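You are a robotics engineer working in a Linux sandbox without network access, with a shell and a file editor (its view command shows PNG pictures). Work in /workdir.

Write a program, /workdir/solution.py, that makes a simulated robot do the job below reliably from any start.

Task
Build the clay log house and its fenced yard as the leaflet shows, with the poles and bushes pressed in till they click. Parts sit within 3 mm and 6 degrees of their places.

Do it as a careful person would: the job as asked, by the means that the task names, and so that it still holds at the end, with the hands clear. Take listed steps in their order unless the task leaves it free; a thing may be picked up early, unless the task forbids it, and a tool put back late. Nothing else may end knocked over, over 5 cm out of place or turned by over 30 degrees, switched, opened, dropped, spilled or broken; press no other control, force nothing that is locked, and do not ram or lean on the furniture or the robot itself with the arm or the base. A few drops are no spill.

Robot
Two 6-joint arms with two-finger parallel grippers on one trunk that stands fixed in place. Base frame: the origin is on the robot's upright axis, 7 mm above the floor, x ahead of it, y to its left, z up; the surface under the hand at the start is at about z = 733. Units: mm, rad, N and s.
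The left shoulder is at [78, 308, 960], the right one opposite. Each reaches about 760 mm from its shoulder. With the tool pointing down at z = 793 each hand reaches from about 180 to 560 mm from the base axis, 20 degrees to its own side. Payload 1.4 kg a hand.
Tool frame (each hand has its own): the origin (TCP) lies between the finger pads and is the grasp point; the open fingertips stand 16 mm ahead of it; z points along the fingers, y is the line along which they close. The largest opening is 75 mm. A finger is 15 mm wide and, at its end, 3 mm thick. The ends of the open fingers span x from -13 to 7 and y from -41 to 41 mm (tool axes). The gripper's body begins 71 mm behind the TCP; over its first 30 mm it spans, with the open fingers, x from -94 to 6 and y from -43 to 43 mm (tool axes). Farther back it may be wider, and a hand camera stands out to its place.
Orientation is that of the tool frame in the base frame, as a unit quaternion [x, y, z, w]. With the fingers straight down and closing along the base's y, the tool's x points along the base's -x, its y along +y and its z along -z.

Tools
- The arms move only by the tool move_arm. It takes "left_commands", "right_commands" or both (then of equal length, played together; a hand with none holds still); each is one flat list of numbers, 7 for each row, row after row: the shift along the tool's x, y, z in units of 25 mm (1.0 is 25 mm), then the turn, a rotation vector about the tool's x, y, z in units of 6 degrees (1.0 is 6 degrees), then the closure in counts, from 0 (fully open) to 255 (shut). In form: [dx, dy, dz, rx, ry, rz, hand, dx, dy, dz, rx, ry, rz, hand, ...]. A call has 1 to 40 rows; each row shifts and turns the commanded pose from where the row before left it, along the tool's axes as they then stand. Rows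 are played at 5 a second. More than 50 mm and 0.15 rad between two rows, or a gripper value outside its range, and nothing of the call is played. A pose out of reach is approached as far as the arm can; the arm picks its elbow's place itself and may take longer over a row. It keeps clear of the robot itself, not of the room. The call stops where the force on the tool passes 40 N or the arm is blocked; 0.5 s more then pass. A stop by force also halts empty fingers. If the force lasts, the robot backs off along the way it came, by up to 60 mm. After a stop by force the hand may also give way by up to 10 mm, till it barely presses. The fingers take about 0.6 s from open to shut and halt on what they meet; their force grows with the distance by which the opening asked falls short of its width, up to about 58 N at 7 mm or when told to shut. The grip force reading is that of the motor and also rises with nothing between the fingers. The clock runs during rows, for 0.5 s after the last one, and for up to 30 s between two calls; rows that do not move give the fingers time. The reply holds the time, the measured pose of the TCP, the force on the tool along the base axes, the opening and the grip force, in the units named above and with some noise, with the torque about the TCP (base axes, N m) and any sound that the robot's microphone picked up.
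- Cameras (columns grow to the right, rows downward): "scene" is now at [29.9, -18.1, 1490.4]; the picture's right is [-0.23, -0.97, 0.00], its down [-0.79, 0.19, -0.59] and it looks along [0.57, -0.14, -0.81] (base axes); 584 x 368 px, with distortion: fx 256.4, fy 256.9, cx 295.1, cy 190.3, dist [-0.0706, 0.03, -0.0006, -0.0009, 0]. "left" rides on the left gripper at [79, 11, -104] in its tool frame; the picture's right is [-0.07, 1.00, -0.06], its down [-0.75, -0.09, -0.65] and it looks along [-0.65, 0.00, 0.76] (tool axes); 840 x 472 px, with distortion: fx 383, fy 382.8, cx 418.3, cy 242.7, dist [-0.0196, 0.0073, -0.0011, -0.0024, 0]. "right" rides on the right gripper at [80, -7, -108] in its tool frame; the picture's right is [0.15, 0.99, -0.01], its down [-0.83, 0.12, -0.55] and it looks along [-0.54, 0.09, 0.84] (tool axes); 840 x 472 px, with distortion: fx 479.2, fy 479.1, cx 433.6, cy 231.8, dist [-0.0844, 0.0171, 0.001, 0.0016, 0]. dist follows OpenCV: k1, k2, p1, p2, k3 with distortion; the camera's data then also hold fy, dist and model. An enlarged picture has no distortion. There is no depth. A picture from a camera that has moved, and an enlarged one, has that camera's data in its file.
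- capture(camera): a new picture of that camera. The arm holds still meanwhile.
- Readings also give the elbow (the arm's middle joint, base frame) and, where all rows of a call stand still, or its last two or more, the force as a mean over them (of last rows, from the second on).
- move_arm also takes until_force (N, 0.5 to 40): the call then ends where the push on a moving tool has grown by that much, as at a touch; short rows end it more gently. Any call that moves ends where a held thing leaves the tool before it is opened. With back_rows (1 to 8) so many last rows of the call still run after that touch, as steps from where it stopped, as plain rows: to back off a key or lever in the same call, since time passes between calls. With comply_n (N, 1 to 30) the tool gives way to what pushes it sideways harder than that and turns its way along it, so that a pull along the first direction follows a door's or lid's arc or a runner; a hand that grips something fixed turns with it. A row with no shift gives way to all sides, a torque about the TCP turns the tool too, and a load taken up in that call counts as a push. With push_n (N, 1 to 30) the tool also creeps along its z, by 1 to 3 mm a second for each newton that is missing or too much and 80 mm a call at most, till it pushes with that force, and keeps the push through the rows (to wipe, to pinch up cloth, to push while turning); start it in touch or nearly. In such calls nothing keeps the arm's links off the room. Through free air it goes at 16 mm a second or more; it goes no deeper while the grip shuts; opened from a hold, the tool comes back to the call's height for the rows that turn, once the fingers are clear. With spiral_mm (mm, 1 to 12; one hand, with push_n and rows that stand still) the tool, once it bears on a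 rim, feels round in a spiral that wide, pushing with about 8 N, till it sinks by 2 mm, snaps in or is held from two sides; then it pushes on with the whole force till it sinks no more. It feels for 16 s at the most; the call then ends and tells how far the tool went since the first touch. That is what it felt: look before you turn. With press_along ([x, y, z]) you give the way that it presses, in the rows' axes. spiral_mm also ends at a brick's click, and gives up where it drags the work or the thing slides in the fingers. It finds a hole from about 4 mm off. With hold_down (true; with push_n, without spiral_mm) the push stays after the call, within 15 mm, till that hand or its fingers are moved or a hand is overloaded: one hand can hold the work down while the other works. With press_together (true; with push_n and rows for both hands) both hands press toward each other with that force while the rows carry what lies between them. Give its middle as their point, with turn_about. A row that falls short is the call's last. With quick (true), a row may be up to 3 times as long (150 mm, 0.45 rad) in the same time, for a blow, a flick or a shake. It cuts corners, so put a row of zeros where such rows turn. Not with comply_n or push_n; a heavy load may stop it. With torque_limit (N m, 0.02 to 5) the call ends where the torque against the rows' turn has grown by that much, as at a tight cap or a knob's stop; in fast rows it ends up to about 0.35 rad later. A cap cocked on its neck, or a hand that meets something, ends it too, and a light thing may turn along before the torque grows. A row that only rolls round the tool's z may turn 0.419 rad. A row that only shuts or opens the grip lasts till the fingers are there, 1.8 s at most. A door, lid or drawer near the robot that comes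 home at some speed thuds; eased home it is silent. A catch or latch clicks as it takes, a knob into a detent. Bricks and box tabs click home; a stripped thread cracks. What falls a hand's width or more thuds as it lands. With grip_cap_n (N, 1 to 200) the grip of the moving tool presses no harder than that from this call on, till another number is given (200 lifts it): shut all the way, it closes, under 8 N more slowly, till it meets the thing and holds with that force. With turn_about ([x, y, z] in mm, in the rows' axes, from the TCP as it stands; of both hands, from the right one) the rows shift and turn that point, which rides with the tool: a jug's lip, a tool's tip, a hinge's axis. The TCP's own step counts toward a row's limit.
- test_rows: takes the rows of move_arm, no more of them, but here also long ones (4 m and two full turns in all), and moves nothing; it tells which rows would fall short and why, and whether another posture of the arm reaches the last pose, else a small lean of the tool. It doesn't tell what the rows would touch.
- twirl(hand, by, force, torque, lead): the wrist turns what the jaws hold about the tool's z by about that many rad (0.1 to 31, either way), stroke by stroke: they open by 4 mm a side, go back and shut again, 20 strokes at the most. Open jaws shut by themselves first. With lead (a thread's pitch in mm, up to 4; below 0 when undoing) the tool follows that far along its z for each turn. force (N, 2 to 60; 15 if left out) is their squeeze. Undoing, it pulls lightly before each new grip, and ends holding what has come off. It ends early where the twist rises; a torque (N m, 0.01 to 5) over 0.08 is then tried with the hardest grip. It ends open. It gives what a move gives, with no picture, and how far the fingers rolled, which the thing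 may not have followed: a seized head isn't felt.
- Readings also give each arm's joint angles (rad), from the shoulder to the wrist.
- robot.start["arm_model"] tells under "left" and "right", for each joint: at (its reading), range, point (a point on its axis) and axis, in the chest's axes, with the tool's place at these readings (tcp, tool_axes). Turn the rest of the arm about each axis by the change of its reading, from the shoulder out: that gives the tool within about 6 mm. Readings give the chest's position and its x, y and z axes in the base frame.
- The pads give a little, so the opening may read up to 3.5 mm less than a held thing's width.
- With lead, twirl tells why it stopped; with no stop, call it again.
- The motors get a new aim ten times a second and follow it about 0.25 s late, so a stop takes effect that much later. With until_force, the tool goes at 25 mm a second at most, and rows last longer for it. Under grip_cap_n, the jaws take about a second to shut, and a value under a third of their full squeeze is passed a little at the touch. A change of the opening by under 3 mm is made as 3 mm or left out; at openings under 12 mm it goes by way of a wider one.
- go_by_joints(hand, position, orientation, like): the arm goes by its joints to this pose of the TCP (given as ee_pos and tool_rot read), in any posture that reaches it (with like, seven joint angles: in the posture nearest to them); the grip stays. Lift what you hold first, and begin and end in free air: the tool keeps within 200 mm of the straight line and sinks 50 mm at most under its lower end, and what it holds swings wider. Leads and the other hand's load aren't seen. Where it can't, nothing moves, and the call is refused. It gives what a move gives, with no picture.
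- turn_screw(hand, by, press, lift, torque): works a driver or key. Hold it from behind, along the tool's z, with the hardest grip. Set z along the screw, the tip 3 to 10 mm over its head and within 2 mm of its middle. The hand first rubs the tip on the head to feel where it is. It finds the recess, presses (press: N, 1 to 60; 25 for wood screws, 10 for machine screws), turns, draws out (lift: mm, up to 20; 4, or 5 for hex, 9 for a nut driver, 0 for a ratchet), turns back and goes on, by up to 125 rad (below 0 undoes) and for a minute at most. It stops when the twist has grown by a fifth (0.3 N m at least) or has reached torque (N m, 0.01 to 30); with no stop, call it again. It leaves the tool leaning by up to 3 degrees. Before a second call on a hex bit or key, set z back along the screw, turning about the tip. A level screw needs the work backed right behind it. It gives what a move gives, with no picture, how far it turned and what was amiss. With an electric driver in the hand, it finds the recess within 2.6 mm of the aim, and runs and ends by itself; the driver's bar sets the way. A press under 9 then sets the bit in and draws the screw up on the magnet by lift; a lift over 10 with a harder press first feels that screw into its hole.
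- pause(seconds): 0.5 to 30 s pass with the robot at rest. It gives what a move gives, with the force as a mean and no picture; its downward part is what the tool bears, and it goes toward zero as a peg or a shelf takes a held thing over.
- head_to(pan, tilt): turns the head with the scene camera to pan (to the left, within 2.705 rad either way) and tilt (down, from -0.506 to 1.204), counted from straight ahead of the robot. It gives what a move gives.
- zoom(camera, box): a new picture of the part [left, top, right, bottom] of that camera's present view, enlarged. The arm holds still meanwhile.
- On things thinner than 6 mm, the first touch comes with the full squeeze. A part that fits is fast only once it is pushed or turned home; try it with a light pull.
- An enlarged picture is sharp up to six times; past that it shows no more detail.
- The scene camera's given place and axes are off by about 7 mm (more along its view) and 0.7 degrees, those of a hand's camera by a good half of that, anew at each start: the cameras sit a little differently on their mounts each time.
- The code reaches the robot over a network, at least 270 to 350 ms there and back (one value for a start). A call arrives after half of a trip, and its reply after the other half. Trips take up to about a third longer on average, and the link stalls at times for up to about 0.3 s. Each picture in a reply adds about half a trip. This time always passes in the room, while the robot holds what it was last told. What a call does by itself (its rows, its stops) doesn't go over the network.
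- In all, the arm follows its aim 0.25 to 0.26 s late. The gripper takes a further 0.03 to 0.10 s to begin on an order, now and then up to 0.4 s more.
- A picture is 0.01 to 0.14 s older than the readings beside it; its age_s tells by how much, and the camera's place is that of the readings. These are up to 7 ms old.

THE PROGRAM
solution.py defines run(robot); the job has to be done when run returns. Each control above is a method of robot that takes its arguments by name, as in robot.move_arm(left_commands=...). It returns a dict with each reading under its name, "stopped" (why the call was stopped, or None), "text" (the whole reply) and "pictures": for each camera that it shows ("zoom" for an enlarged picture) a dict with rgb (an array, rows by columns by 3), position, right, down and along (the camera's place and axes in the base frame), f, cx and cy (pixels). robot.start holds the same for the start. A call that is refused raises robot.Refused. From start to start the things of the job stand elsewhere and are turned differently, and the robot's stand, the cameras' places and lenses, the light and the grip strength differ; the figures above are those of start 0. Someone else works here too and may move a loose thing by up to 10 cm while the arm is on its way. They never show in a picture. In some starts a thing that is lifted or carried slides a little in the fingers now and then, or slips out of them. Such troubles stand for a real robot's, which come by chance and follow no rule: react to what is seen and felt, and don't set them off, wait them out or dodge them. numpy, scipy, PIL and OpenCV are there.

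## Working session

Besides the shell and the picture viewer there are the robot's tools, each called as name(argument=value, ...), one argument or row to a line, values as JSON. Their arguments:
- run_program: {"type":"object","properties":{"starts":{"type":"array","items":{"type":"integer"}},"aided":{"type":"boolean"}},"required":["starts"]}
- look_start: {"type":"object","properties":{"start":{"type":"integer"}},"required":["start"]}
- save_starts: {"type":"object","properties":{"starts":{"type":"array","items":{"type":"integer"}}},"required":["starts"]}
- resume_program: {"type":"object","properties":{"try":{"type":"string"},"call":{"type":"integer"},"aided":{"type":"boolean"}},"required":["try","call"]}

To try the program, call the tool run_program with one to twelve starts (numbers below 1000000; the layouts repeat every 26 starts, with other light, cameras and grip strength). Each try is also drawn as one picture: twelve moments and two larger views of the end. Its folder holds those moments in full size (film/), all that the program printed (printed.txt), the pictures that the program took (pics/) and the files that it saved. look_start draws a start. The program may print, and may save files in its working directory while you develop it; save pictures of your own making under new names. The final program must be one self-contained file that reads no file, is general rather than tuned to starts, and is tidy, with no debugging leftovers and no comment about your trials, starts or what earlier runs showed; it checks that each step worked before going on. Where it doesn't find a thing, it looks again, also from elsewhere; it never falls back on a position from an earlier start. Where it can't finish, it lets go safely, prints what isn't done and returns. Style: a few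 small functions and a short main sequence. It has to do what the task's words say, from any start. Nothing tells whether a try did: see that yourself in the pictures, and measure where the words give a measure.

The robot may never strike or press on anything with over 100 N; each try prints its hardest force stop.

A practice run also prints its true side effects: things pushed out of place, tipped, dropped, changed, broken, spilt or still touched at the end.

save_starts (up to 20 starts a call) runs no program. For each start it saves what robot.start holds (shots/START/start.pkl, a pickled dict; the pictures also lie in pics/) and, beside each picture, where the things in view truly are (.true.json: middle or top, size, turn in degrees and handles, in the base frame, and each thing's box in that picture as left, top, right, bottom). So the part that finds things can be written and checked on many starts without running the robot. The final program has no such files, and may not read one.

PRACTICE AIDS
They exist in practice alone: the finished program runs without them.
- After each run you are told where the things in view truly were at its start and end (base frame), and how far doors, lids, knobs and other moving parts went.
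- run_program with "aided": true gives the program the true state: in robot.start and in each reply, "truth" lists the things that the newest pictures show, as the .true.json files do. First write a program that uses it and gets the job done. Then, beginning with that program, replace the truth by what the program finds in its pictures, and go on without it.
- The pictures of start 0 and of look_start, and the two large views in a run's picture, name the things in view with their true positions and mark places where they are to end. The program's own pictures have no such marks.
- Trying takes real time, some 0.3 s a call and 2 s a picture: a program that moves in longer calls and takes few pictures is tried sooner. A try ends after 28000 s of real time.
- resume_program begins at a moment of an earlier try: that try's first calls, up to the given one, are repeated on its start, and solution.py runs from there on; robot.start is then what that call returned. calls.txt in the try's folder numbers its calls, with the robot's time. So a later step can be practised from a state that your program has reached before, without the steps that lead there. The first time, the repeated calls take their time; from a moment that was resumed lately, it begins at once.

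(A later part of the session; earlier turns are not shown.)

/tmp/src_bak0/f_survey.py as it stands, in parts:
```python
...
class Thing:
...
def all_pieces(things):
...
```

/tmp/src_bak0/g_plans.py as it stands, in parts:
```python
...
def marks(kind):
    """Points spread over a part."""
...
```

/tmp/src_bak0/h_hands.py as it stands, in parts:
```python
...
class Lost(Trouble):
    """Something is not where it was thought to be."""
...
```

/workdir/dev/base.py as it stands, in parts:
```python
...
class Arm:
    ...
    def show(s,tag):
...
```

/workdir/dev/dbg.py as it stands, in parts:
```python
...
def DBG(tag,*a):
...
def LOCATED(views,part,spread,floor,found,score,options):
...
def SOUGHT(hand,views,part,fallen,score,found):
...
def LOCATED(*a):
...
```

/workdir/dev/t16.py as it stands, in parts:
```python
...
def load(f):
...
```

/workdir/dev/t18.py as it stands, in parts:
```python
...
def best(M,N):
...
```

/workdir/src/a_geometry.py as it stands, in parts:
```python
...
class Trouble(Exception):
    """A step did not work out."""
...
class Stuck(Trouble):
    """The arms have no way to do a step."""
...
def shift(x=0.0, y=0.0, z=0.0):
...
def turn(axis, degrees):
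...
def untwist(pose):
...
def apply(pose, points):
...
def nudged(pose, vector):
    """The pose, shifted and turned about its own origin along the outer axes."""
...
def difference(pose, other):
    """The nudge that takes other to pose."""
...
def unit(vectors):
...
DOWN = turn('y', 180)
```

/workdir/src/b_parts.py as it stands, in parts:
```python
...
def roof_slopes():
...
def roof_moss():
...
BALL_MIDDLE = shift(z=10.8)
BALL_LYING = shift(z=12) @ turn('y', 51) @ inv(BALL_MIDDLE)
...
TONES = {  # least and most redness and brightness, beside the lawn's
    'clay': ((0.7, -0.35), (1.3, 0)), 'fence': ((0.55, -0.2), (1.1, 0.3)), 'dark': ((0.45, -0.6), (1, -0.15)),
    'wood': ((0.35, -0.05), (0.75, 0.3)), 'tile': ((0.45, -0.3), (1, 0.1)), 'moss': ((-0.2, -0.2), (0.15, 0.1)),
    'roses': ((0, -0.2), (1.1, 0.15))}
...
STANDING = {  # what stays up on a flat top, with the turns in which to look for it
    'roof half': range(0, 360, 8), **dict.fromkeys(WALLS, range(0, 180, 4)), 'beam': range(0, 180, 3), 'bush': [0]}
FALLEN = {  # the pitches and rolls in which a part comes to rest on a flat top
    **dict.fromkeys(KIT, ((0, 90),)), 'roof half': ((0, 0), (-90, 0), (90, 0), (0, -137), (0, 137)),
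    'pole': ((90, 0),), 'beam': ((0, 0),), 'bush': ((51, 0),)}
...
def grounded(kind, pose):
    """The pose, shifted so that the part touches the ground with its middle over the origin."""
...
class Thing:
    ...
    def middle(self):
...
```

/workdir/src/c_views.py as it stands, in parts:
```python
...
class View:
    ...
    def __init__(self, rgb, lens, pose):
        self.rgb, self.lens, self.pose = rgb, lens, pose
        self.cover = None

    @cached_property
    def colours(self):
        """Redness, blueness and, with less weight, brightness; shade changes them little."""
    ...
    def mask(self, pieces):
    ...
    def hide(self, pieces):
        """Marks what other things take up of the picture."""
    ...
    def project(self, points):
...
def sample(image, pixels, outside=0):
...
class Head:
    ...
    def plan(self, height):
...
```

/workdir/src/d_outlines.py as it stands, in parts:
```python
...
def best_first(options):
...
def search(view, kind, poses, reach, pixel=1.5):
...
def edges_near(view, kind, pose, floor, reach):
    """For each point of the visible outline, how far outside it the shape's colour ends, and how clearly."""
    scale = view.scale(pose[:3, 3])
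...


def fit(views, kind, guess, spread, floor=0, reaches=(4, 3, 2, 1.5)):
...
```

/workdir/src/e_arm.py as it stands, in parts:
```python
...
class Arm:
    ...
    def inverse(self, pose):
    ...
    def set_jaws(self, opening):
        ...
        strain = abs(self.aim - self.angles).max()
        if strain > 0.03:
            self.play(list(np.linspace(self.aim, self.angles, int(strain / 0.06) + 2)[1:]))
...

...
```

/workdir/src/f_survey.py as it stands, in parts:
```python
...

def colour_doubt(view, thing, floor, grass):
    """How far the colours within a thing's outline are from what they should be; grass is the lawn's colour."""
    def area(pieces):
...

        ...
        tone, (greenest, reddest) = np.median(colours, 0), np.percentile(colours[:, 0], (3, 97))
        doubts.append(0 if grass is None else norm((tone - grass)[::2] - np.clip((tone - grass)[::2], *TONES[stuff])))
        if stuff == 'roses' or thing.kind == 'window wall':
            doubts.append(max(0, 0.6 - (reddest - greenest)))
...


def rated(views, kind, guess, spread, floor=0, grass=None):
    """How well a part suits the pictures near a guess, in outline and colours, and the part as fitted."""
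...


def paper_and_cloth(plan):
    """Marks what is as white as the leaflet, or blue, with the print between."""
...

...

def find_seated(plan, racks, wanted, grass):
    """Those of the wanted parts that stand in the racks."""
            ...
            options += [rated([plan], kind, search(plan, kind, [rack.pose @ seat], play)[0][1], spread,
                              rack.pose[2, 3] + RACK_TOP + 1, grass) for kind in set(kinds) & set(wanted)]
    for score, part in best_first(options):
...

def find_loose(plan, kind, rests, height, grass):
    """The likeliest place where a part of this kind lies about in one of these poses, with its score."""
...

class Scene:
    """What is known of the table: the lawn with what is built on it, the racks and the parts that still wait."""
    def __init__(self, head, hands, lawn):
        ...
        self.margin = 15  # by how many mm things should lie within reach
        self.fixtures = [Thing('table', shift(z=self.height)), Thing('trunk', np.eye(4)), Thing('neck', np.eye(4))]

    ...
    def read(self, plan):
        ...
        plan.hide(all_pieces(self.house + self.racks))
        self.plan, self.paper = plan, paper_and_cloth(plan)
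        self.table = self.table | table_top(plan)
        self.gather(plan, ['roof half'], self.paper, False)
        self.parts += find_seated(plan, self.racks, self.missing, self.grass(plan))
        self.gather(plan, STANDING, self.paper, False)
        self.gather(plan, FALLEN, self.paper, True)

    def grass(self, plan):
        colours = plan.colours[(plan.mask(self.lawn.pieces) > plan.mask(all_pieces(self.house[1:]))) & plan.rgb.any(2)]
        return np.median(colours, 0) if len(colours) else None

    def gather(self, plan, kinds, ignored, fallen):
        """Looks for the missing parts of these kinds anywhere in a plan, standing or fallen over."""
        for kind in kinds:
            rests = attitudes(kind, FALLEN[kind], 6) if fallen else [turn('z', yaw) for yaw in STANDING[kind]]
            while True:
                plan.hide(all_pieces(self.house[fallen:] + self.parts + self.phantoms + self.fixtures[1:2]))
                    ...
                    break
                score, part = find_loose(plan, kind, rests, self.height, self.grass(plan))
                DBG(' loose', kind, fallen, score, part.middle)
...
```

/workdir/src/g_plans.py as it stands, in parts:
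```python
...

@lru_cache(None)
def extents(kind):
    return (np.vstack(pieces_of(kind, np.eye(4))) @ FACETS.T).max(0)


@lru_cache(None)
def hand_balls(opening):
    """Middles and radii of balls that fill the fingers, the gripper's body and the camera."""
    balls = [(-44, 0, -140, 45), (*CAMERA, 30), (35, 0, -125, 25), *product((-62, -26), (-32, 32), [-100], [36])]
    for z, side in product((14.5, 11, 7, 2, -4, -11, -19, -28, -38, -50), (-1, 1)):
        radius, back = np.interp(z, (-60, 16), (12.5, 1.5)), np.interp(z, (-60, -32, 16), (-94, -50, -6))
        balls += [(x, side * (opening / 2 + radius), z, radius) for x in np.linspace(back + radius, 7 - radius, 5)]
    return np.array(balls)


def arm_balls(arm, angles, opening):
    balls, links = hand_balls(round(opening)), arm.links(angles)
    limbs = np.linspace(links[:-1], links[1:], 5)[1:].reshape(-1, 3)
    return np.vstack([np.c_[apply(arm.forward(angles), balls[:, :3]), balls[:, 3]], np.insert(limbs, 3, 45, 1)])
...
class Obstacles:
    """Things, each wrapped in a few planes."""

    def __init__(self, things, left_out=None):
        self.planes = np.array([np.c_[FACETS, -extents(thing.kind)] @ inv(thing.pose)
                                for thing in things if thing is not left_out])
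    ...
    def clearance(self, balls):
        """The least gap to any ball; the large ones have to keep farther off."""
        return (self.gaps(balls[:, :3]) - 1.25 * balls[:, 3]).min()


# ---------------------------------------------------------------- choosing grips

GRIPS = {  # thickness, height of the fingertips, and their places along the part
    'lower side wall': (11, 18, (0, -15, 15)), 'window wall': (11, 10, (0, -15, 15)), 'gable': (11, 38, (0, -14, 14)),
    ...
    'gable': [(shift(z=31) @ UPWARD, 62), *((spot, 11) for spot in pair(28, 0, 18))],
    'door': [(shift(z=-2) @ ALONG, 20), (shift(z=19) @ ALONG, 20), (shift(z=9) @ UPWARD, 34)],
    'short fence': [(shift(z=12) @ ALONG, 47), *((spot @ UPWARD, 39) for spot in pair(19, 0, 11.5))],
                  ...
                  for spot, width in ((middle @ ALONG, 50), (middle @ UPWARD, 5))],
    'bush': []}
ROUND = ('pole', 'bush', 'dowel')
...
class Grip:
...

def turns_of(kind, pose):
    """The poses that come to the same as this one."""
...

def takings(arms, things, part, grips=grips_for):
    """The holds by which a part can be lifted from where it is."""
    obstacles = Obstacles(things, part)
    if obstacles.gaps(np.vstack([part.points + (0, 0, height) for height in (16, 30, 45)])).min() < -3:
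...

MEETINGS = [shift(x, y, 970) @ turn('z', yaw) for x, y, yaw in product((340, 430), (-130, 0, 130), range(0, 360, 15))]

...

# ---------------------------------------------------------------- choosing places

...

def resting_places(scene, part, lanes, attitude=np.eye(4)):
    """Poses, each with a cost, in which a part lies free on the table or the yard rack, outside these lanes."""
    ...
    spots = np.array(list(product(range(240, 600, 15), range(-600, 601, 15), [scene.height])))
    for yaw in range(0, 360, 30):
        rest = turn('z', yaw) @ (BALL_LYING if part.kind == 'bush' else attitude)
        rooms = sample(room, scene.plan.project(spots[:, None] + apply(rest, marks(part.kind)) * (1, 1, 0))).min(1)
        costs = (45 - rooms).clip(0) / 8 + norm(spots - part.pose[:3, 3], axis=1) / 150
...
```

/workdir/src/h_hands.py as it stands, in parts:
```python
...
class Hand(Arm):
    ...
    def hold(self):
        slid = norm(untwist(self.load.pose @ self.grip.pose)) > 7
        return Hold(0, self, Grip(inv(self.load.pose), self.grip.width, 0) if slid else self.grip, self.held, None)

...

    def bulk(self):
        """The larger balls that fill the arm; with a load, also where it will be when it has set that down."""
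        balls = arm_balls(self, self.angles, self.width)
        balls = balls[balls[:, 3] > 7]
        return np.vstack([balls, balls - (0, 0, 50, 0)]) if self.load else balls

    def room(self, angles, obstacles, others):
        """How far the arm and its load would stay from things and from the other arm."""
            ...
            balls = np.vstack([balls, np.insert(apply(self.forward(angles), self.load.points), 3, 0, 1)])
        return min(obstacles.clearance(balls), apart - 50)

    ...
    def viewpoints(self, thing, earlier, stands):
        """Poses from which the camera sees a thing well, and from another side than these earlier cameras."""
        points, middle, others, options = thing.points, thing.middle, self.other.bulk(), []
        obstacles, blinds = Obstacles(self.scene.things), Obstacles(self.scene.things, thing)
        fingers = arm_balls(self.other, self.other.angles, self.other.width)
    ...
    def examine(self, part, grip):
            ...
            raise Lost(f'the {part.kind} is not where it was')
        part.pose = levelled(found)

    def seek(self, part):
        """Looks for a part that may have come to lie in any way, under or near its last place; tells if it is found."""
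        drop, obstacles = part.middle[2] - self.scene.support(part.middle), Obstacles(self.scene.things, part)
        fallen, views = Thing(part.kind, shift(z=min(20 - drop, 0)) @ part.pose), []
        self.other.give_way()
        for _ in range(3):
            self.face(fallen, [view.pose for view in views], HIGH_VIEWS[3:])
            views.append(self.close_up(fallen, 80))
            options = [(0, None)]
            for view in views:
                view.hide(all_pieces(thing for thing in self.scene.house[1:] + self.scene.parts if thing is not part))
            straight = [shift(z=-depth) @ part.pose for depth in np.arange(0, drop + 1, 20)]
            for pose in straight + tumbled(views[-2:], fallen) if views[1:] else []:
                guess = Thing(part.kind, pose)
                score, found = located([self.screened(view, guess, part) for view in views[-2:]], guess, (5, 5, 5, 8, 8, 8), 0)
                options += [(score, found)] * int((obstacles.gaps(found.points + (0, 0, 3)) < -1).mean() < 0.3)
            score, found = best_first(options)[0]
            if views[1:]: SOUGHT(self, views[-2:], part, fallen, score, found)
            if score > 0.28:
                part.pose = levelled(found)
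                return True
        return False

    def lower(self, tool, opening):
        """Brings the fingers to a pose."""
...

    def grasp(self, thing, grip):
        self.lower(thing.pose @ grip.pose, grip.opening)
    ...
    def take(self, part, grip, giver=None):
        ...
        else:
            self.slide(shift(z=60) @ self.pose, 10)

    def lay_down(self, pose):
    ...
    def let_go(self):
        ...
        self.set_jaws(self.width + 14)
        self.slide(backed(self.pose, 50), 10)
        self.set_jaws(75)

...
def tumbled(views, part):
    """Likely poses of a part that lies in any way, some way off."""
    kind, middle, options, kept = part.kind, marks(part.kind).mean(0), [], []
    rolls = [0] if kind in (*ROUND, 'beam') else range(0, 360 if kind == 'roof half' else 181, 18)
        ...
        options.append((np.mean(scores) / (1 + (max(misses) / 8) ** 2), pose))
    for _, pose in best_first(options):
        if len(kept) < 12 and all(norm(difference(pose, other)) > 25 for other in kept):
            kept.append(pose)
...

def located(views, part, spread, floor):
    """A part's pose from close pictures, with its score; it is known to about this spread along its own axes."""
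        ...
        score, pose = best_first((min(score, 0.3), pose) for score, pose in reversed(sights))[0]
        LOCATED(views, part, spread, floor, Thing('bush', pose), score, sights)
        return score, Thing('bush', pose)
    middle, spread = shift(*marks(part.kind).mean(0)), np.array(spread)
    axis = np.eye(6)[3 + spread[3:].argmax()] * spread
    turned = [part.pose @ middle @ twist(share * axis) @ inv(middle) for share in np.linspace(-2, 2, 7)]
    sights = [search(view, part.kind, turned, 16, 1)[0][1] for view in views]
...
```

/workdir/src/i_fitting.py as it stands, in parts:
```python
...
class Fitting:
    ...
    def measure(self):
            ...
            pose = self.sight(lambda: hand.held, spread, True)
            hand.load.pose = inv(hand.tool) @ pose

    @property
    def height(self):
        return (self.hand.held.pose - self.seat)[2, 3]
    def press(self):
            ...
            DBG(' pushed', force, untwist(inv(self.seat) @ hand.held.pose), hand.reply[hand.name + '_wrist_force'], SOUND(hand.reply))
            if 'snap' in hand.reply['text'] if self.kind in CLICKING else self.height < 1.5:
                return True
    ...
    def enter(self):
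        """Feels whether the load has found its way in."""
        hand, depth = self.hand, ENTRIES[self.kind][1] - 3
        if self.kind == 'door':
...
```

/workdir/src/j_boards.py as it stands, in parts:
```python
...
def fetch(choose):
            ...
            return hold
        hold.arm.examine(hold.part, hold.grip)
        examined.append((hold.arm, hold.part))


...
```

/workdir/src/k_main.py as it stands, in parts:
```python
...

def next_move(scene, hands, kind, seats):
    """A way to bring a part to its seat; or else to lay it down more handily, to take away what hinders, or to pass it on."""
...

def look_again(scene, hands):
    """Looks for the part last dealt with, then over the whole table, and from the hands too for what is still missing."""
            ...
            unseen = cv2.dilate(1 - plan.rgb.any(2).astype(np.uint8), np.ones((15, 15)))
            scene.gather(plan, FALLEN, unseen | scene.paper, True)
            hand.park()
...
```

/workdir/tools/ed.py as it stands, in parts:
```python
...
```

View /workdir/runs/033_start2/s196.jpg

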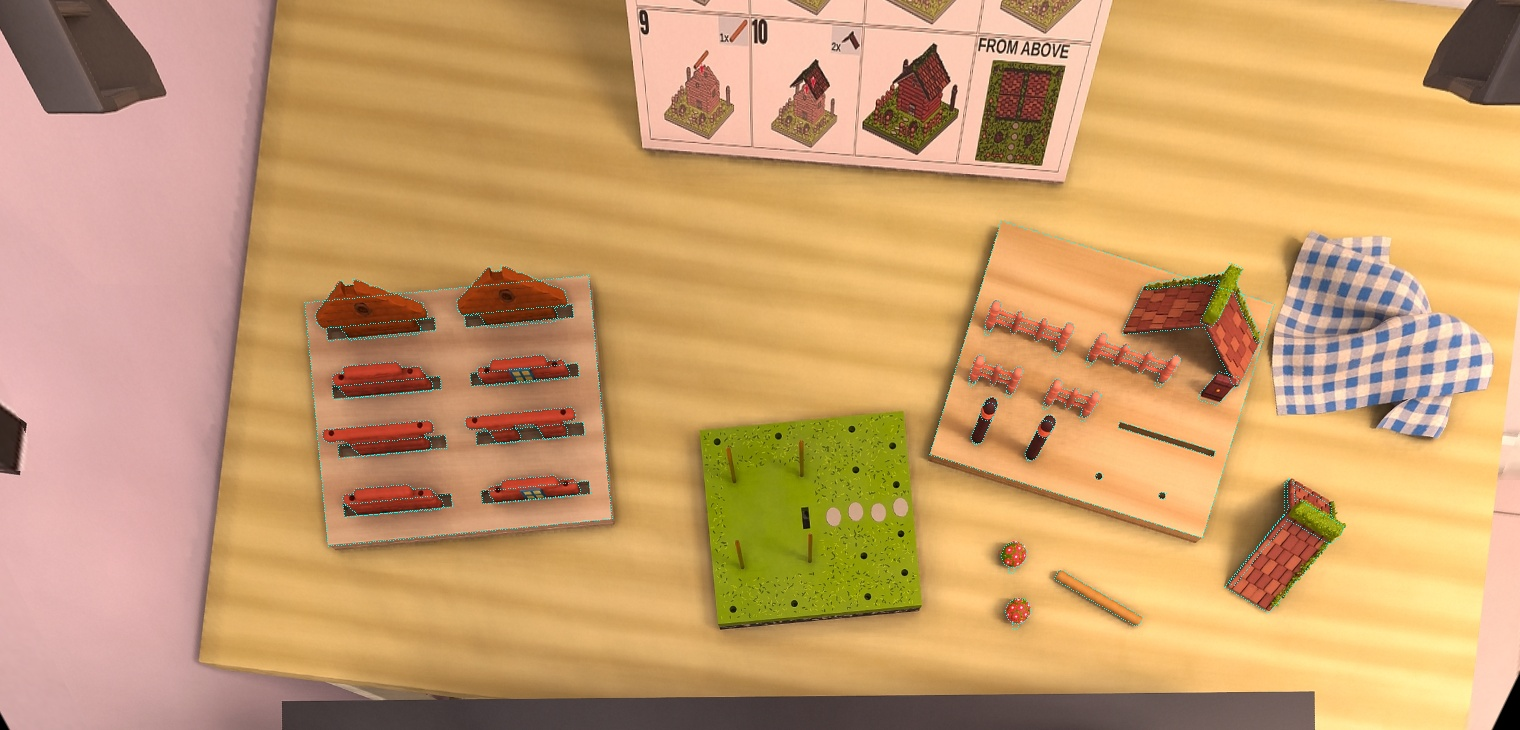

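View /workdir/runs/033_start2/o079.jpg

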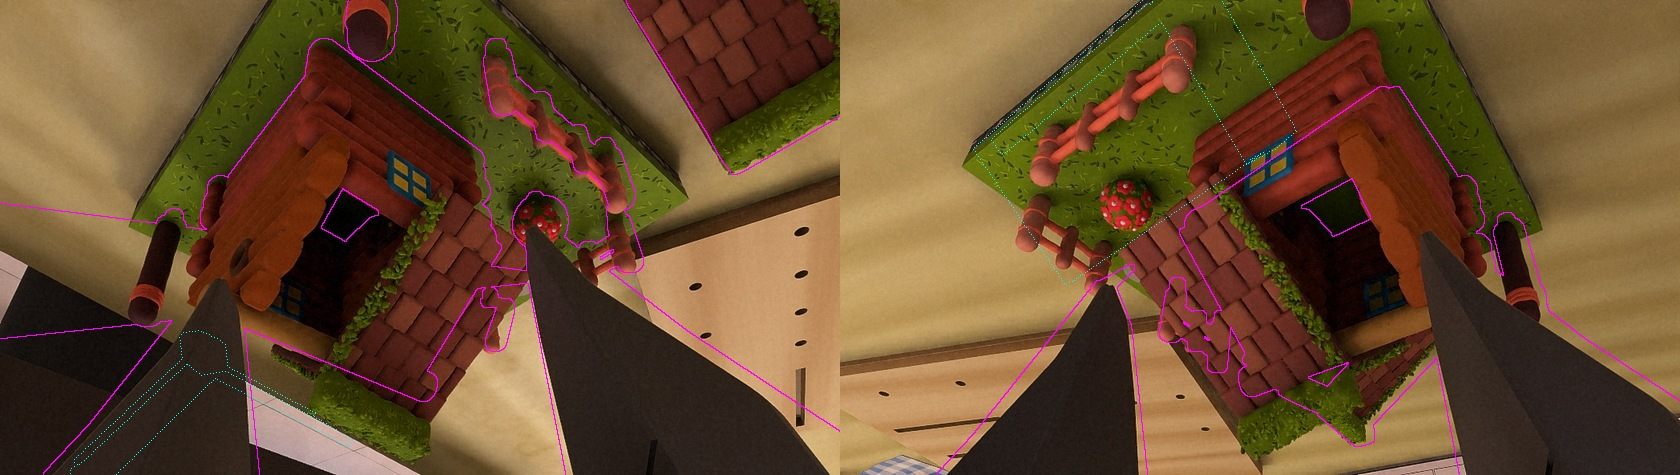

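```bash
cd /workdir && cat > /tmp/e.py <<'E'
exec(open('/workdir/tools/ed.py').read())
# arm
sub('src/e_arm.py',"if strain > 0.03:","if strain > 0.03 or not self.opening:")
# outlines: hidden share
sub('src/d_outlines.py','''"""For each point of the visible outline, how far outside it the shape's colour ends, and how clearly."""''','''"""For each point of the visible outline, how far outside it the shape's colour ends, and how clearly."""''')
# survey
cut('src/f_survey.py','def rated(','def paper_and_cloth','''def verge_doubt(views, pose):
    """How far a roof half lacks the moss on its ridge and on the verge at its x, where that should show best."""
    def redness(view, pieces):
        values = view.colours[view.mask([apply(pose, piece) for piece in pieces]) > view.cover][:, 0]
        return values.mean() if len(values) else np.nan

    (ridge, *verges), contrasts = roof_moss(), [-1]
    for view in views:
        eye = unit(apply(inv(pose), view.pose[:3, 3]))
        shown = [verge for verge in verges if eye @ (0, 0.6 * np.sign(verge[0, 1]), 0.8) > 0.25]
        bare, mossy = ([verge * (-1, 1, 1) for verge in shown], shown) if shown else (roof_slopes(), [ridge])
        contrasts.append(redness(view, bare) - redness(view, mossy))
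    return max(0, 0.1 - np.nanmax(contrasts))


def rated(views, kind, guess, spread, floor=0):
    """How well a part suits the pictures near a guess, in outline and colours, and the part as fitted."""
    score, pose = fit(views, kind, guess, spread, floor)
    thing = Thing(kind, pose)
    facing = max(views, key=lambda view: abs(unit(apply(inv(pose), view.pose[:3, 3]))[1]))
    doubt = colour_doubt(facing, thing, floor) + (verge_doubt(views, pose) if kind == 'roof half' else 0)
    return score / (1 + (doubt / 0.15) ** 2), thing


''')
sub('src/f_survey.py','''def colour_doubt(view, thing, floor, grass):
    """How far the colours within a thing's outline are from what they should be; grass is the lawn's colour."""''','''def colour_doubt(view, thing, floor):
    """How far the colours within a thing's outline are from what they should be."""''')
sub('src/f_survey.py','''        doubts.append(0 if grass is None else norm((tone - grass)[::2] - np.clip((tone - grass)[::2], *TONES[stuff])))
''','''        beside = TONES[stuff][0] if view.grass is None else (tone - view.grass)[::2]
        doubts.append(norm(beside - np.clip(beside, *TONES[stuff])))
''')
sub('src/c_views.py','''        self.cover = None
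''','''        self.cover = self.grass = None  # what hides the thing sought; the lawn's colour in this picture's light
''')
sub('src/f_survey.py','def find_seated(plan, racks, wanted, grass):','def find_seated(plan, racks, wanted):')
sub('src/f_survey.py','RACK_TOP + 1, grass)','RACK_TOP + 1)')
cut('src/f_survey.py','def find_loose(','class Scene','''def distinct(options, count):
    """The poses of the best few options that are unlike one another."""
    kept = []
    for _, pose in best_first(options):
        if len(kept) < count and all(norm(difference(pose, other)) > 22 for other in kept):
            kept.append(pose)
    return kept


def either_way(kind, poses):
    """The poses; for a roof half, whose outline hardly tells, also turned round."""
    return [pose @ turn('z', yaw) for pose in poses for yaw in ((0, 180) if kind == 'roof half' else (0,))]


def find_loose(plan, kind, rests, height):
    """The likeliest place where a part of this kind lies about in one of these poses, with its score."""
    found = []
    for x, y in product(range(250, 740, 160), range(-560, 700, 160)):
        found += search(plan, kind, [shift(x, y, height + 6) @ rest for rest in rests], 85, 2)[:2]
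    return best_first(rated([plan], kind, pose, (5, 5, 6, 4, 4, 5)) for pose in either_way(kind, distinct(found, 10)))[0]


''')
cut('src/f_survey.py','''        self.plan, self.paper = plan''','    def gather','''        self.plan, self.paper = plan, paper_and_cloth(plan)
        self.table = self.table | table_top(plan)
        plan.grass = np.median(plan.colours[plan.mask(self.lawn.pieces) > plan.mask(all_pieces(self.house[1:]))], 0)
        self.gather(plan, ['roof half'], self.paper, False)
        self.parts += find_seated(plan, self.racks, self.missing)
        self.gather(plan, STANDING, self.paper, False)
        self.gather(plan, FALLEN, self.paper, True)

    def balanced(self, view):
        """The picture with the lawn's colour, which is carried over from the plan by what both show."""
        points = np.array(list(product(range(200, 750, 6), range(-700, 700, 6), [self.height])))
        own, model = [sample(some.colours, some.project(points)) for some in (view, self.plan)]
        view.grass = self.plan.grass + np.median((own - model)[sample(view.rgb, view.project(points)).any(1)], 0)
        return view

''')
sub('src/f_survey.py','self.height, self.grass(plan))','self.height)')
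# plans
sub('src/g_plans.py',"""    'bush': []}""","""    'bush': [(BALL_MIDDLE @ turn('z', yaw), 22) for yaw in range(0, 180, 30)]}""")
sub('src/g_plans.py',"[(shift(z=-2) @ ALONG, 20),","[(shift(z=-3) @ ALONG, 20),")
cut('src/g_plans.py','@lru_cache(None)\ndef pinches_for','def turns_of','''@lru_cache(None)
def any_grips(kind):
    """The grips and the pinches, each also with the fingers opened less, for tight places."""
    pinches = [Grip(fingers_at(spot, yaw, pitch, 4.5 - 2.5 * abs(np.sin(np.radians(2 * pitch)))), width, 1)
               for (spot, width), yaw, pitch in product(PINCHES[kind], (0, 180), range(-180, 180, 15))]
    body = np.insert(marks(kind), 3, 2.5, 1)
    grips = grips_for(kind) + [grip for grip in pinches if gap_between(body, finger_balls(grip)).min() > 0]
    return grips + [Grip(grip.pose, grip.width, grip.cost + 5, 6) for grip in grips]


@lru_cache(None)
def finger_balls(grip):
    """The room that a hand takes up on its way to a grip."""
    balls = hand_balls(round(grip.opening))
    return np.vstack([np.c_[apply(grip.pose @ shift(z=-back), balls[:, :3]), balls[:, 3]] for back in (0, 40)])


''')
cut('src/g_plans.py','MEETINGS = ','# ---------------------------------------------------------------- choosing places','''MEETINGS = np.array([shift(x, y, 970) @ turn('z', yaw) @ turn('x', roll)
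                     for roll, x, y, yaw in product((0, -35, 35), (430, 340), (0, -130, 130), range(0, 360, 15))])


@lru_cache(None)
def meeting_slacks(arm, grip):
    return np.array([min(arm.slack(tool), arm.slack(backed(tool, 50)), 40) if tool[2, 2] < 0.3 and tool[0, 2] > -0.5 else 0
                     for tool in MEETINGS @ grip.pose])


def meeting(holds, obstacles):
    """A pose of the part in which two hands can have these holds on it at once, or None."""
    def apart(balls):
        return gap_between(*(some * (1, 1, 1, 1.2) for some in balls)).min() > 3

    if apart(finger_balls(hold.grip) for hold in holds):
        slacks = np.minimum(*(meeting_slacks(hold.arm, hold.grip) for hold in holds))
        for _, pose in best_first(zip(slacks[slacks > 15], MEETINGS[slacks > 15]))[:9:4]:
            balls = [np.vstack([arm_balls(arm, arm.inverse(backed(pose @ grip.pose, back)), opening)
                                for back, opening in ((0, grip.opening), (25, grip.opening), (50, 75))])
                     for _, arm, grip, *_ in holds]
            if apart(balls) and obstacles.clearance(np.vstack(balls)) > 10:
                return pose
    return None


def passings(holds, onward, obstacles):
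    """Ways to pass a part from one of the holds to an onward one, the easiest first; that one has the meeting's pose."""
    for hold, other in sorted(product(holds, onward), key=lambda two: two[0].cost + two[1].cost):
        if hold.arm is not other.arm and (pose := meeting((hold, other), obstacles)) is not None:
            yield hold, other._replace(pose=pose)


def way_across(arms, holds, seats, obstacles):
    """The first passing from hand to hand on a way from one of the holds to a seat, or None. A bush is too small."""
    if not holds or holds[0].part.kind == 'bush':
        return None
    onward = carried(all_holds(arms, holds[0].part), seats, obstacles)
    for passing in passings(holds, onward, obstacles):
        return passing
    between = [hold for hold in all_holds(arms, holds[0].part, any_grips) if hold.cost < 5 and onward]
    return next((two for two in passings(holds[:12], between, obstacles) if any(passings(two[1:], onward, obstacles))), None)


''')
sub('src/g_plans.py',"def resting_places(scene, part, lanes, attitude=np.eye(4)):","def resting_places(scene, part, lanes, attitude=None):")
sub('src/g_plans.py',"""    for yaw in range(0, 360, 30):
        rest = turn('z', yaw) @ (BALL_LYING if part.kind == 'bush' else attitude)
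""","""    if attitude is None:
        attitude = BALL_LYING if part.kind == 'bush' else np.eye(4)
    for yaw in range(0, 360, 30):
        rest = turn('z', yaw) @ attitude
""")
# hands
cut('src/h_hands.py','    def bulk(','    def room','''    def bulk(self):
        """The larger balls that fill the arm."""
        balls = arm_balls(self, self.angles, self.width)
        return balls[balls[:, 3] > 7]

''')
sub('src/h_hands.py',"min(obstacles.clearance(balls), apart - 50)","min(obstacles.clearance(balls), apart / 2.5 - 5)")
sub('src/h_hands.py',"""        points, middle, others, options = thing.points, thing.middle, self.other.bulk(), []
""","""        points, middle, options = thing.points, thing.middle, []
        others = np.vstack([self.other.bulk() - (0, 0, depth, 0) for depth in (0, 50)])
""")
sub('src/h_hands.py',"        part.pose = levelled(found)\n\n    def seek","        part.pose = found.pose\n\n    def seek")
cut('src/h_hands.py','    def seek(','    def lower','''    def seek(self, part):
        """Looks for a part that may have come to lie in any way, under or near its last place; tells if it is found."""
        drop, obstacles = part.middle[2] - self.scene.support(part.middle), Obstacles(self.scene.things, part)
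        fallen, views = Thing(part.kind, shift(z=min(20 - drop, 0)) @ part.pose), []
        straight = [shift(z=-depth) @ part.pose for depth in np.arange(0, drop + 1, 20)]
        self.other.give_way()
        for _ in range(3):
            self.face(fallen, [view.pose for view in views], HIGH_VIEWS[3:])
            views.append(self.scene.balanced(self.close_up(fallen, 80)))
            options = [(0, None)]
            for view in views:
                view.hide(all_pieces(thing for thing in self.scene.house[1:] + self.scene.parts if thing is not part))
            for pose in either_way(part.kind, straight + tumbled(views[-2:], fallen)) if views[1:] else []:
                guess = Thing(part.kind, pose)
                score, found = located([self.screened(view, guess, part) for view in views[-2:]], guess, (5, 5, 5, 8, 8, 8), 0)
                options += [(score, found)] * obstacles.bear(found)
            score, found = best_first(options)[0]
            if views[1:]: SOUGHT(self, views[-2:], part, fallen, score, found)
            if score > 0.28:
                part.pose = levelled(found)
                return True
        return False

''')
sub('src/g_plans.py','''        return (self.gaps(balls[:, :3]) - 1.25 * balls[:, 3]).min()
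''','''        return (self.gaps(balls[:, :3]) - 1.25 * balls[:, 3]).min()

    def bear(self, part):
        """Whether a part touches something without being sunk in it."""
        return bool(self.gaps(np.vstack(part.pieces)).min() < 7 and (self.gaps(part.points + (0, 0, 4)) < -1).mean() < 0.3)
''')
cut('src/h_hands.py','''    for _, pose in best_first(options):
        if len(kept) < 12''','def located','''    return distinct(options, 12)


''')
sub('src/h_hands.py',"kind, middle, options, kept = part.kind, marks(part.kind).mean(0), [], []","kind, middle, options = part.kind, marks(part.kind).mean(0), []")
sub('src/h_hands.py',"""        LOCATED(views, part, spread, floor, Thing('bush', pose), score, sights)
        return score, Thing('bush', pose)
""","""        LOCATED(views, part, spread, floor, Thing('bush', pose), score, sights)
        if score or len(views) == 1:
            return score, Thing('bush', pose)
        part = Thing('bush', shift(*(pose @ BALL_MIDDLE)[:3, 3]) @ DOWN @ inv(BALL_MIDDLE))  # no roses show: it lies peg up
""")
# fitting
sub('src/i_fitting.py',"""            hand.load.pose = inv(hand.tool) @ pose
""","""            hand.load.pose = inv(hand.tool) @ pose
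        if not carried([hand.hold], [self.seat], Obstacles(hand.scene.things)):
            raise Trouble(f'the {self.kind} has slid too far in the fingers')
""")
sub('src/i_fitting.py',"else self.height < 1.5:","else self.height < 1.8 - force / 8:")
sub('src/i_fitting.py',"ENTRIES[self.kind][1] - 3","ENTRIES[self.kind][1] - 4.5")
sub('src/j_boards.py',"""        hold.arm.examine(hold.part, hold.grip)
        examined""","""        hold.arm.examine(hold.part, hold.grip)
        hold.part.pose = levelled(hold.part)
        examined""")
cut('src/k_main.py','def next_move','def look_again','''def ways_on(scene, hands, part, seats):
    """Holds by which a part that cannot go straight to its seat is laid down more handily, freed or passed on."""
    obstacles, holds = Obstacles(scene.things, part), takings(hands, scene.things, part)
    onward = carried(all_holds(hands, part), seats, obstacles)
    if part.kind in (*SLIDING, 'bush') and holds and onward:
        yield way_to_rest(holds, resting_places(scene, part, []), obstacles, onward)
    for other in scene.parts:
        if other is not part and other.kind in (*SLIDING, 'bush') and norm(other.middle - part.middle) < 130:
            freed = moves(hands, [thing for thing in scene.things if thing is not other], [part], seats)
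            yield freed and way_aside(scene, hands, other, [footprint([part], margin=60)])


def next_move(scene, hands, kind, seats):
    """The hold by which to take the next part, strays on the lawn first; it has no pose if it has to be changed."""
    parts = scene.riders(scene.lawn) or [part for part in scene.parts if part.kind == kind]
    wanted = [part for part in parts if part.kind == kind]
    if not parts:
        raise Lost(f'no {kind} is in sight')
    for hold in chain(moves(hands, scene.things, wanted, seats), *(ways_on(scene, hands, part, seats) for part in wanted)):
        if hold:
            return hold
    for part in parts:
        holds, scene.latest = takings(hands, scene.things, part, any_grips), part
        passing = part in wanted and way_across(hands, holds, seats, Obstacles(scene.things, part))
        for hold in passing or holds:
            return hold._replace(pose=None)
    raise Stuck(f'no {kind} can be brought to its place')


def hand_over(scene, giver, hold):
    DBG('===== pass', giver.name, untwist(hold.pose))
    giver.error = np.eye(4)
    hold.arm.park()
    giver.travel(giver.holding(hold.pose))
    part = giver.held
    scene.parts.append(part)
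    try:
        hold.arm.examine(part, hold.grip)
        hold.arm.take(part, hold.grip, giver)
    finally:
        scene.parts = [other for other in scene.parts if other is not part]


def resting_hold(scene, hand):
    """A way to lay down what a hand holds: upright, or else as it hangs when the fingers point down."""
    hanging = grounded(hand.load.kind, DOWN @ hand.load.pose)
    for attitude in [None, hanging] if hand.load.kind in STANDING else [hanging]:
        if hold := way_to_rest([hand.hold], resting_places(scene, hand.held, [], attitude), Obstacles(scene.things)):
            return hold
    raise Stuck(f'there is no room for the {hand.load.kind}')


def onward_hold(scene, hands, kind, seats):
    """Passes what is held from hand to hand till it can be set into its seat; gives that hold, or one to lay it down."""
    for passes in range(4):
        giver, obstacles = next(hand for hand in hands if hand.load), Obstacles(scene.things)
        if giver.load.kind != kind:
            break
        if any(grip.pose is giver.grip.pose for grip in grips_for(kind)):
            for hold in carried([giver.hold], seats, obstacles):
                return hold
        if passes == 3 or not (passing := way_across(hands, [giver.hold], seats, obstacles)):
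            break
        hand_over(scene, giver, passing[1])
    return resting_hold(scene, giver)


def place_part(scene, hands, kind, place):
    for _ in range(5):
        seats = turns_of(kind, scene.lawn.pose @ place)
        hold = None if any(hand.load for hand in hands) else fetch(lambda: next_move(scene, hands, kind, seats))
        if hold is None or hold.pose is None:
            hold = onward_hold(scene, hands, kind, seats)
        DBG('fetched', hold.part.kind, hold.arm.name, hold.cost)
        if any(hold.pose is seat for seat in seats):
            fitting = Fitting(hold.arm, hold.pose)
            fitting.insert()
            fitting.release()
            scene.built.append((kind, place))
            return
        hold.arm.lay_down(hold.pose)
    raise Stuck(f'the {kind} does not come to lie handily')


def withdraw(scene, hands, wanted=None):
    """Takes the hands out of the way; they keep only a part of the wanted kind."""
    for hand in sorted(hands, key=lambda hand: (bool(hand.load), hand.opening < 75)):
        if hand.load:
            hand.note(hand.robot.pause(seconds=1))
            if hand.width < hand.grip.width - 4:
                scene.latest, hand.load = hand.held, None
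                scene.parts.append(scene.latest)
        if hand.load:
            hand.lift(shift(z=60) @ hand.pose)
            if hand.load.kind != wanted:
                hand.lay_down(resting_hold(scene, hand).pose)
        elif hand.opening < 75:
            hand.let_go()
        hand.give_way()


''')
sub('src/h_hands.py',"            self.slide(shift(z=60) @ self.pose, 10)\n","            self.lift(shift(z=60) @ self.pose)\n")
sub('src/h_hands.py',"        self.slide(backed(self.pose, 50), 10)\n","        self.lift(backed(self.pose, 50))\n")
sub('src/h_hands.py',"    def grasp(self",'''    def lift(self, goal):
        """Draws straight back to a pose, as far as the arm reaches."""
        with suppress(Stuck):
            self.slide(goal, 10)

    def grasp(self''')
sub('src/k_main.py',"scene.gather(plan, FALLEN,","scene.gather(scene.balanced(plan), FALLEN,")
E
python3 /tmp/e.py && export OMP_NUM_THREADS=1 OPENBLAS_NUM_THREADS=1; (timeout 550 python3 dev/t21.py 1 2 > /tmp/m0.txt 2>&1 & timeout 550 python3 dev/t21.py 3 4 > /tmp/m1.txt 2>&1; wait); cat /tmp/m0.txt /tmp/m1.txt | cut -c1-220
```

```text
1 lower side wall [417. 122.] 0 [0. 1. 0.]  0s
1 lower side wall [391. -75.] 18 [0. 1. 0.] pass:left 1s
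1 door [410.  91.] 0 [0. 1. 0.] pass:right 1s
1 doorway wall [431. 358.] 14 [0. 1. 0.] pass:left 1s
1 plain end wall [450. 124.] 0 [0. 1. 0.] pass:left 1s
1 short fence [ 380. -231.] 14 [0. 1. 0.]  0s
1 short fence [ 394. -238.] 14 [0. 1. 0.] pass:right 1s
1 long fence [ 387. -215.] 14 [0. 1. 0.] lay:roof[480,-360] 2s
1 long fence [ 433. -226.] 14 [0. 1. 0.] pass:right 1s
1 bush [ 245. -266.] 0 [-0.8  0.   0.6] lay:bush[247,-295] 4s
1 bush [348. -14.] 18 [-0.8  0.   0.6] lay:bush[308,139] lay:bush[300,141] 12s
1 pole [ 383. -219.] 14 [-1.  0.  0.]  1s
1 pole [490. -93.] 0 [-1.  0.  0.] pass:right 6s
1 window wall [431. 158.] 0 [0. 1. 0.]  0s
1 window wall [401. 139.] 0 [0. 1. 0.] pass:left 2s
1 gable [510. 244.] 14 [0. 1. 0.]  0s
1 gable [471. 116.] 0 [0. 1. 0.] pass:left pass:right 4s
1 beam [ 453. -210.] 14 [0. 0. 1.]  0s
1 roof half [ 379. -501.] 0 [ 0.   0.7 -0.7]  1s
1 roof half [ 354. -246.] 14 [ 0.   0.7 -0.7] pass:left 2s
2 lower side wall [292.  16.] 18 [0. 1. 0.] pass:left 2s
2 lower side wall [370. -13.] 18 [0. 1. 0.] pass:left 1s
2 door [ 439. -280.] 14 [0. 1. 0.] pass:right pass:left 2s
2 doorway wall [335. -79.] 18 [0. 1. 0.] pass:right 1s
2 plain end wall [394. 139.] 0 [0. 1. 0.] pass:left 2s
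2 short fence [218. -47.] 0 [0. 1. 0.]  0s
2 short fence [316. -48.] 18 [0. 1. 0.] pass:left 1s
2 long fence [294. -49.] 18 [0. 1. 0.] FAIL no long fence can be brought to its place next_move<<lambda><fetch<place_part takings Counter() 0s
2 long fence [ 534. -196.] 14 [0. 1. 0.] pass:right 1s
2 bush [342. -67.] 18 [-0.8  0.   0.6]  1s
2 bush [ 326. -166.] 0 [-0.8  0.   0.6]  1s
2 pole [254. 127.] 0 [-1.  0.  0.]  1s
2 pole [253. 177.] 0 [-1.  0.  0.] lay:pole[306,137] lay:pole[321,137] lay:pole[339,136] pass:left 74s
2 window wall [507. 265.] 14 [0. 1. 0.]  0s
2 window wall [431. 279.] 14 [0. 1. 0.] pass:left 1s
2 gable [515. 255.] 14 [0. 1. 0.]  0s
2 gable [424. 149.] 0 [0. 1. 0.] pass:left pass:right 2s
2 beam [ 279. -241.] 0 [0. 0. 1.]  0s
2 roof half [ 552. -281.] 14 [ 0.   0.7 -0.7]  1s
2 roof half [ 487. -203.] 14 [ 0.  -0.7 -0.7] pass:right 3s
3 lower side wall [381. 211.] 0 [0. 1. 0.]  0s
3 lower side wall [387. 138.] 0 [0. 1. 0.] pass:left 1s
3 door [ 387. -327.] 14 [0. 1. 0.] pass:right 1s
3 doorway wall [378. 228.] 0 [0. 1. 0.] pass:left 1s
3 plain end wall [449. 356.] 14 [0. 1. 0.] pass:left 1s
3 short fence [ 236. -100.] 0 [0. 1. 0.]  0s
3 short fence [307. -77.] 18 [0. 1. 0.] pass:left 1s
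3 long fence [ 432. -258.] 14 [0. 1. 0.]  0s
3 long fence [ 367. -296.] 14 [0. 1. 0.] pass:right 1s
3 bush [ 296. -156.] 0 [-0.8  0.   0.6]  1s
3 bush [214. -90.] 0 [-0.8  0.   0.6] lay:bush[428,-210] 7s
3 pole [447. -46.] 18 [-1.  0.  0.] FAIL no pole can be brought to its place next_move<<lambda><fetch<place_part takings Counter() 1s
3 pole [ 385. -158.] 14 [-1.  0.  0.] pass:right 4s
3 window wall [533. 261.] 0 [0. 1. 0.]  0s
3 window wall [459. 129.] 0 [0. 1. 0.] pass:left 1s
3 gable [377. 223.] 0 [0. 1. 0.]  0s
3 gable [406. 172.] 0 [0. 1. 0.] pass:left 2s
3 beam [ 403. -191.] 14 [0. 0. 1.]  0s
3 roof half [ 476. -224.] 14 [-1.  0.  0.]  0s
3 roof half [ 447. -225.] 14 [ 0.   0.7 -0.7] pass:right 2s
4 lower side wall [419.  21.] 18 [0. 1. 0.] pass:right 1s
4 lower side wall [ 370. -106.] 14 [0. 1. 0.] pass:right 1s
4 door [352. 202.] 0 [0. 1. 0.] pass:left 1s
4 doorway wall [354. 220.] 0 [0. 1. 0.] pass:left 1s
4 plain end wall [ 418. -140.] 14 [0. 1. 0.] pass:right 1s
4 short fence [441. 183.] 0 [0. 1. 0.]  0s
4 short fence [414. 186.] 0 [0. 1. 0.] pass:left 1s
4 long fence [486. 360.] 14 [0. 1. 0.]  0s
4 long fence [357. 217.] 0 [0. 1. 0.] pass:left 1s
4 bush [ 421. -125.] 14 [-0.8  0.   0.6]  1s
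4 bush [406. -92.] 14 [-0.8  0.   0.6]  1s
4 pole [430.  -7.] 18 [-1.  0.  0.] FAIL no pole can be brought to its place next_move<<lambda><fetch<place_part takings Counter() 1s
4 pole [561. 244.] 0 [-1.  0.  0.] pass:left 7s
4 window wall [ 345. -207.] 14 [0. 1. 0.]  0s
4 window wall [ 360. -155.] 14 [0. 1. 0.] pass:right 1s
4 gable [ 349. -241.] 14 [0. 1. 0.]  0s
4 gable [ 392. -126.] 14 [0. 1. 0.] pass:right pass:left 4s
4 beam [292. 184.] 0 [0. 0. 1.]  0s
4 roof half [402. 194.] 0 [ 0.  -0.7 -0.7]  1s
4 roof half [483. 158.] 0 [-1.  0.  0.] pass:left 1s
```

```bash
cd /workdir && cat > /tmp/e.py <<'E'
exec(open('/workdir/tools/ed.py').read())
sub('src/g_plans.py','''    """Things, each wrapped in a few planes."""

    def __init__(self, things, left_out=None):
        self.planes = np.array([np.c_[FACETS, -extents(thing.kind)] @ inv(thing.pose)''','''    """Things, each wrapped in a few planes; their sides may be taken to give by some mm."""

    def __init__(self, things, left_out=None, give=0):
        self.planes = np.array([np.c_[FACETS, give * (FACETS[:, 2] < 1) - extents(thing.kind)] @ inv(thing.pose)''')
sub('src/g_plans.py','''def takings(arms, things, part, grips=grips_for):
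    """The holds by which a part can be lifted from where it is."""
    obstacles = Obstacles(things, part)''','''def takings(arms, things, part, grips=grips_for, give=0):
    """The holds by which a part can be lifted from where it is."""
    obstacles = Obstacles(things, part, give)''')
sub('src/k_main.py','''    for part in parts:
        holds, scene.latest = takings(hands, scene.things, part, any_grips), part''','''    for give, part in product((0, 3, 6), parts):
        holds, scene.latest = takings(hands, scene.things, part, any_grips, give), part''')
sub('src/h_hands.py',"Grip(inv(self.load.pose), self.grip.width, 0) if slid else self.grip, self.held","Grip(inv(self.load.pose) if slid else self.grip.pose, self.grip.width, 0), self.held")
E
python3 /tmp/e.py; cat >> dev/dbg.py <<'E'
# deliberate drops
DROPS=os.path.exists('/workdir/dev/drops.txt') and dict(l.strip().split(':') for l in open('/workdir/dev/drops.txt') if ':' in l) or {}
_ins=Fitting.insert
def _dropping(self):
    h=self.hand; sc=h.scene; done=sc.__dict__.setdefault('dropped',[])
    if self.kind in DROPS and self.kind not in done:
        done.append(self.kind); rs=np.random.RandomState(int(abs(h.pose[0,3])*100)); lo,hi=map(float,DROPS[self.kind].split())
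        goal=h.holding(shift(z=ENTRIES[self.kind][0]+30)@self.seat); f=rs.uniform(lo,hi); mid=nudged(h.pose,f*difference(goal,h.pose)); mid[2,3]=max(mid[2,3],sc.height+110)
        while h.room(h.inverse(mid),Obstacles(sc.things),h.other.bulk())<15 and mid[2,3]<1000: mid[2,3]+=10
        h.travel(mid); h.opening=h.width+10; h.play([h.aim]); h.opening=0; h.play([h.aim]); DBG('DROPPED',self.kind,f,mid[:3,3])
        raise Trouble('the held thing left the tool')
    return _ins(self)
Fitting.insert=_dropping
E
cat > dev/drops.txt <<'E'
lower side wall:0.1 0.8
door:0.1 0.9
plain end wall:0 0.8
short fence:0.1 1
long fence:0.1 1
bush:0.1 1
pole:0.1 1
window wall:0 0.8
gable:0 0.8
beam:0 0.7
roof half:0 0.8
E
grep -v "  lawn " runs/029_start2/dbg.txt | grep -B6 -A8 "left the tool" | cut -c1-330; python3 - <<'E'
import pickle,numpy as np
L=pickle.load(open(f'/workdir/runs/029_start2/log.pkl','rb'))
k=[n for n,r in enumerate(L['replies']) if r[2].get('stopped')][0]
for n in range(k-5,k+3):
    name,kw,rep=L['replies'][n]
    print(n+1,name,rep.get('time_s'),[rep.get('left_'+k) for k in ('ee_pos','grip_width','gripper_force')],[(t['centre'],t['tilt']) for t in rep.get('truth',[]) if 'lower' in t['name']])
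E
```

```text
[175 254s]  rack 0.6562194 [ 4.4 -0.7 -0.   0.   0.   1.5]
ckpt 175
[175 254s] ===== lower side wall
[181 261s] located #7 lower side wall 0.74 [ 2.8  1.3 -1.3 -0.8 -0.3 -0.3] 0.17 0.75 0.74 0.75 true[-2.4  1.3  1.5] yaw 1 tilt 0/1
[186 270s] gripped [ 0.2 -0.9  0.2  0.1  0.1  0.1] 10.1
[187 272s] fetched lower side wall left 0.26
[191 277s] TROUBLE Trouble('stopped (left hand): the held thing left the tool; the commanded pose is now the measured one') heed < jump < travel < views < sight < measure < insert < place_part | time_s: 277.4 / left_ee_pos: [300.7, 8.6, 888.7] / left_tool_rot: [0.689, 0.715, -0.065, 0.098] / left_wrist_force: [-1.0, -1.0, 0.1] /
[213 291s] surveyed; missing ['roof half'] wall [568.   -6.8]
[217 328s] located #8 lower side wall 0.72 [ 1.7  3.5 -1.3  1.4  0.8 -1. ] 0.11 0.73 0.73 0.72 true[-2.8 -0.4  1.4] yaw 1 tilt 0/2
[221 335s] gripped [ 1.2 -1.  -1.3 -0.2 -0.1  0. ] 10.1
[222 337s] fetched lower side wall left 0.33
[228 344s] located #9 lower side wall 0.76 [-0.6  0.3 -0.3  0.7 -1.5 -0. ] 0.77 0.10 0.77 0.19 true[-0.3 -0.   0.5] yaw 0 tilt 2/2
[230 348s]  trim [-1.   1.6 -5.5  0.2  0.5 -0.4]
[232 352s]  landed [ 0.1  0.3 -6.7  0.1 -0.  -0.2] [-0.9, -0.2, 0.6]
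[233 354s]  pushed 5 [ 0.8 -1.4 32.9  0.1 -0.1 -0.1] [-1.6, 4.0, 24.9] []
186 move_arm 269.8 [[497.7, 408.1, 779.7], 10.1, 54.8] [([379.0, 393.0, 760.0], 0), ([496.0, 402.0, 760.0], 0)]
187 move_arm 271.8 [[494.7, 407.4, 830.1], 10.1, 54.8] [([379.0, 393.0, 760.0], 0), ([493.0, 402.0, 809.0], 1)]
188 go_by_joints 273.8 [[336.9, 297.5, 1206.6], 9.7, 55.2] [([379.0, 393.0, 760.0], 0), ([350.0, 296.0, 1178.0], 37)]
189 go_by_joints 275.4 [[302.4, 8.7, 889.5], 10.1, 1.6] [([379.0, 393.0, 760.0], 0), ([305.0, 21.0, 850.0], 2)]
190 zoom None [None, None, None] [([379.0, 393.0, 760.0], 0), ([305.0, 22.0, 773.0], 0)]
191 go_by_joints 277.4 [[300.7, 8.6, 888.7], 0.0, 37.4] [([379.0, 393.0, 760.0], 0), ([305.0, 22.0, 773.0], 0)]
192 move_arm 279.6 [[301.3, 7.7, 950.3], 0.0, 37.8] [([379.0, 393.0, 760.0], 0), ([305.0, 22.0, 773.0], 0)]
193 go_by_joints 281.4 [[307.2, 170.8, 823.6], 0.0, 38.3] [([379.0, 393.0, 760.0], 0), ([305.0, 22.0, 773.0], 0)]
```

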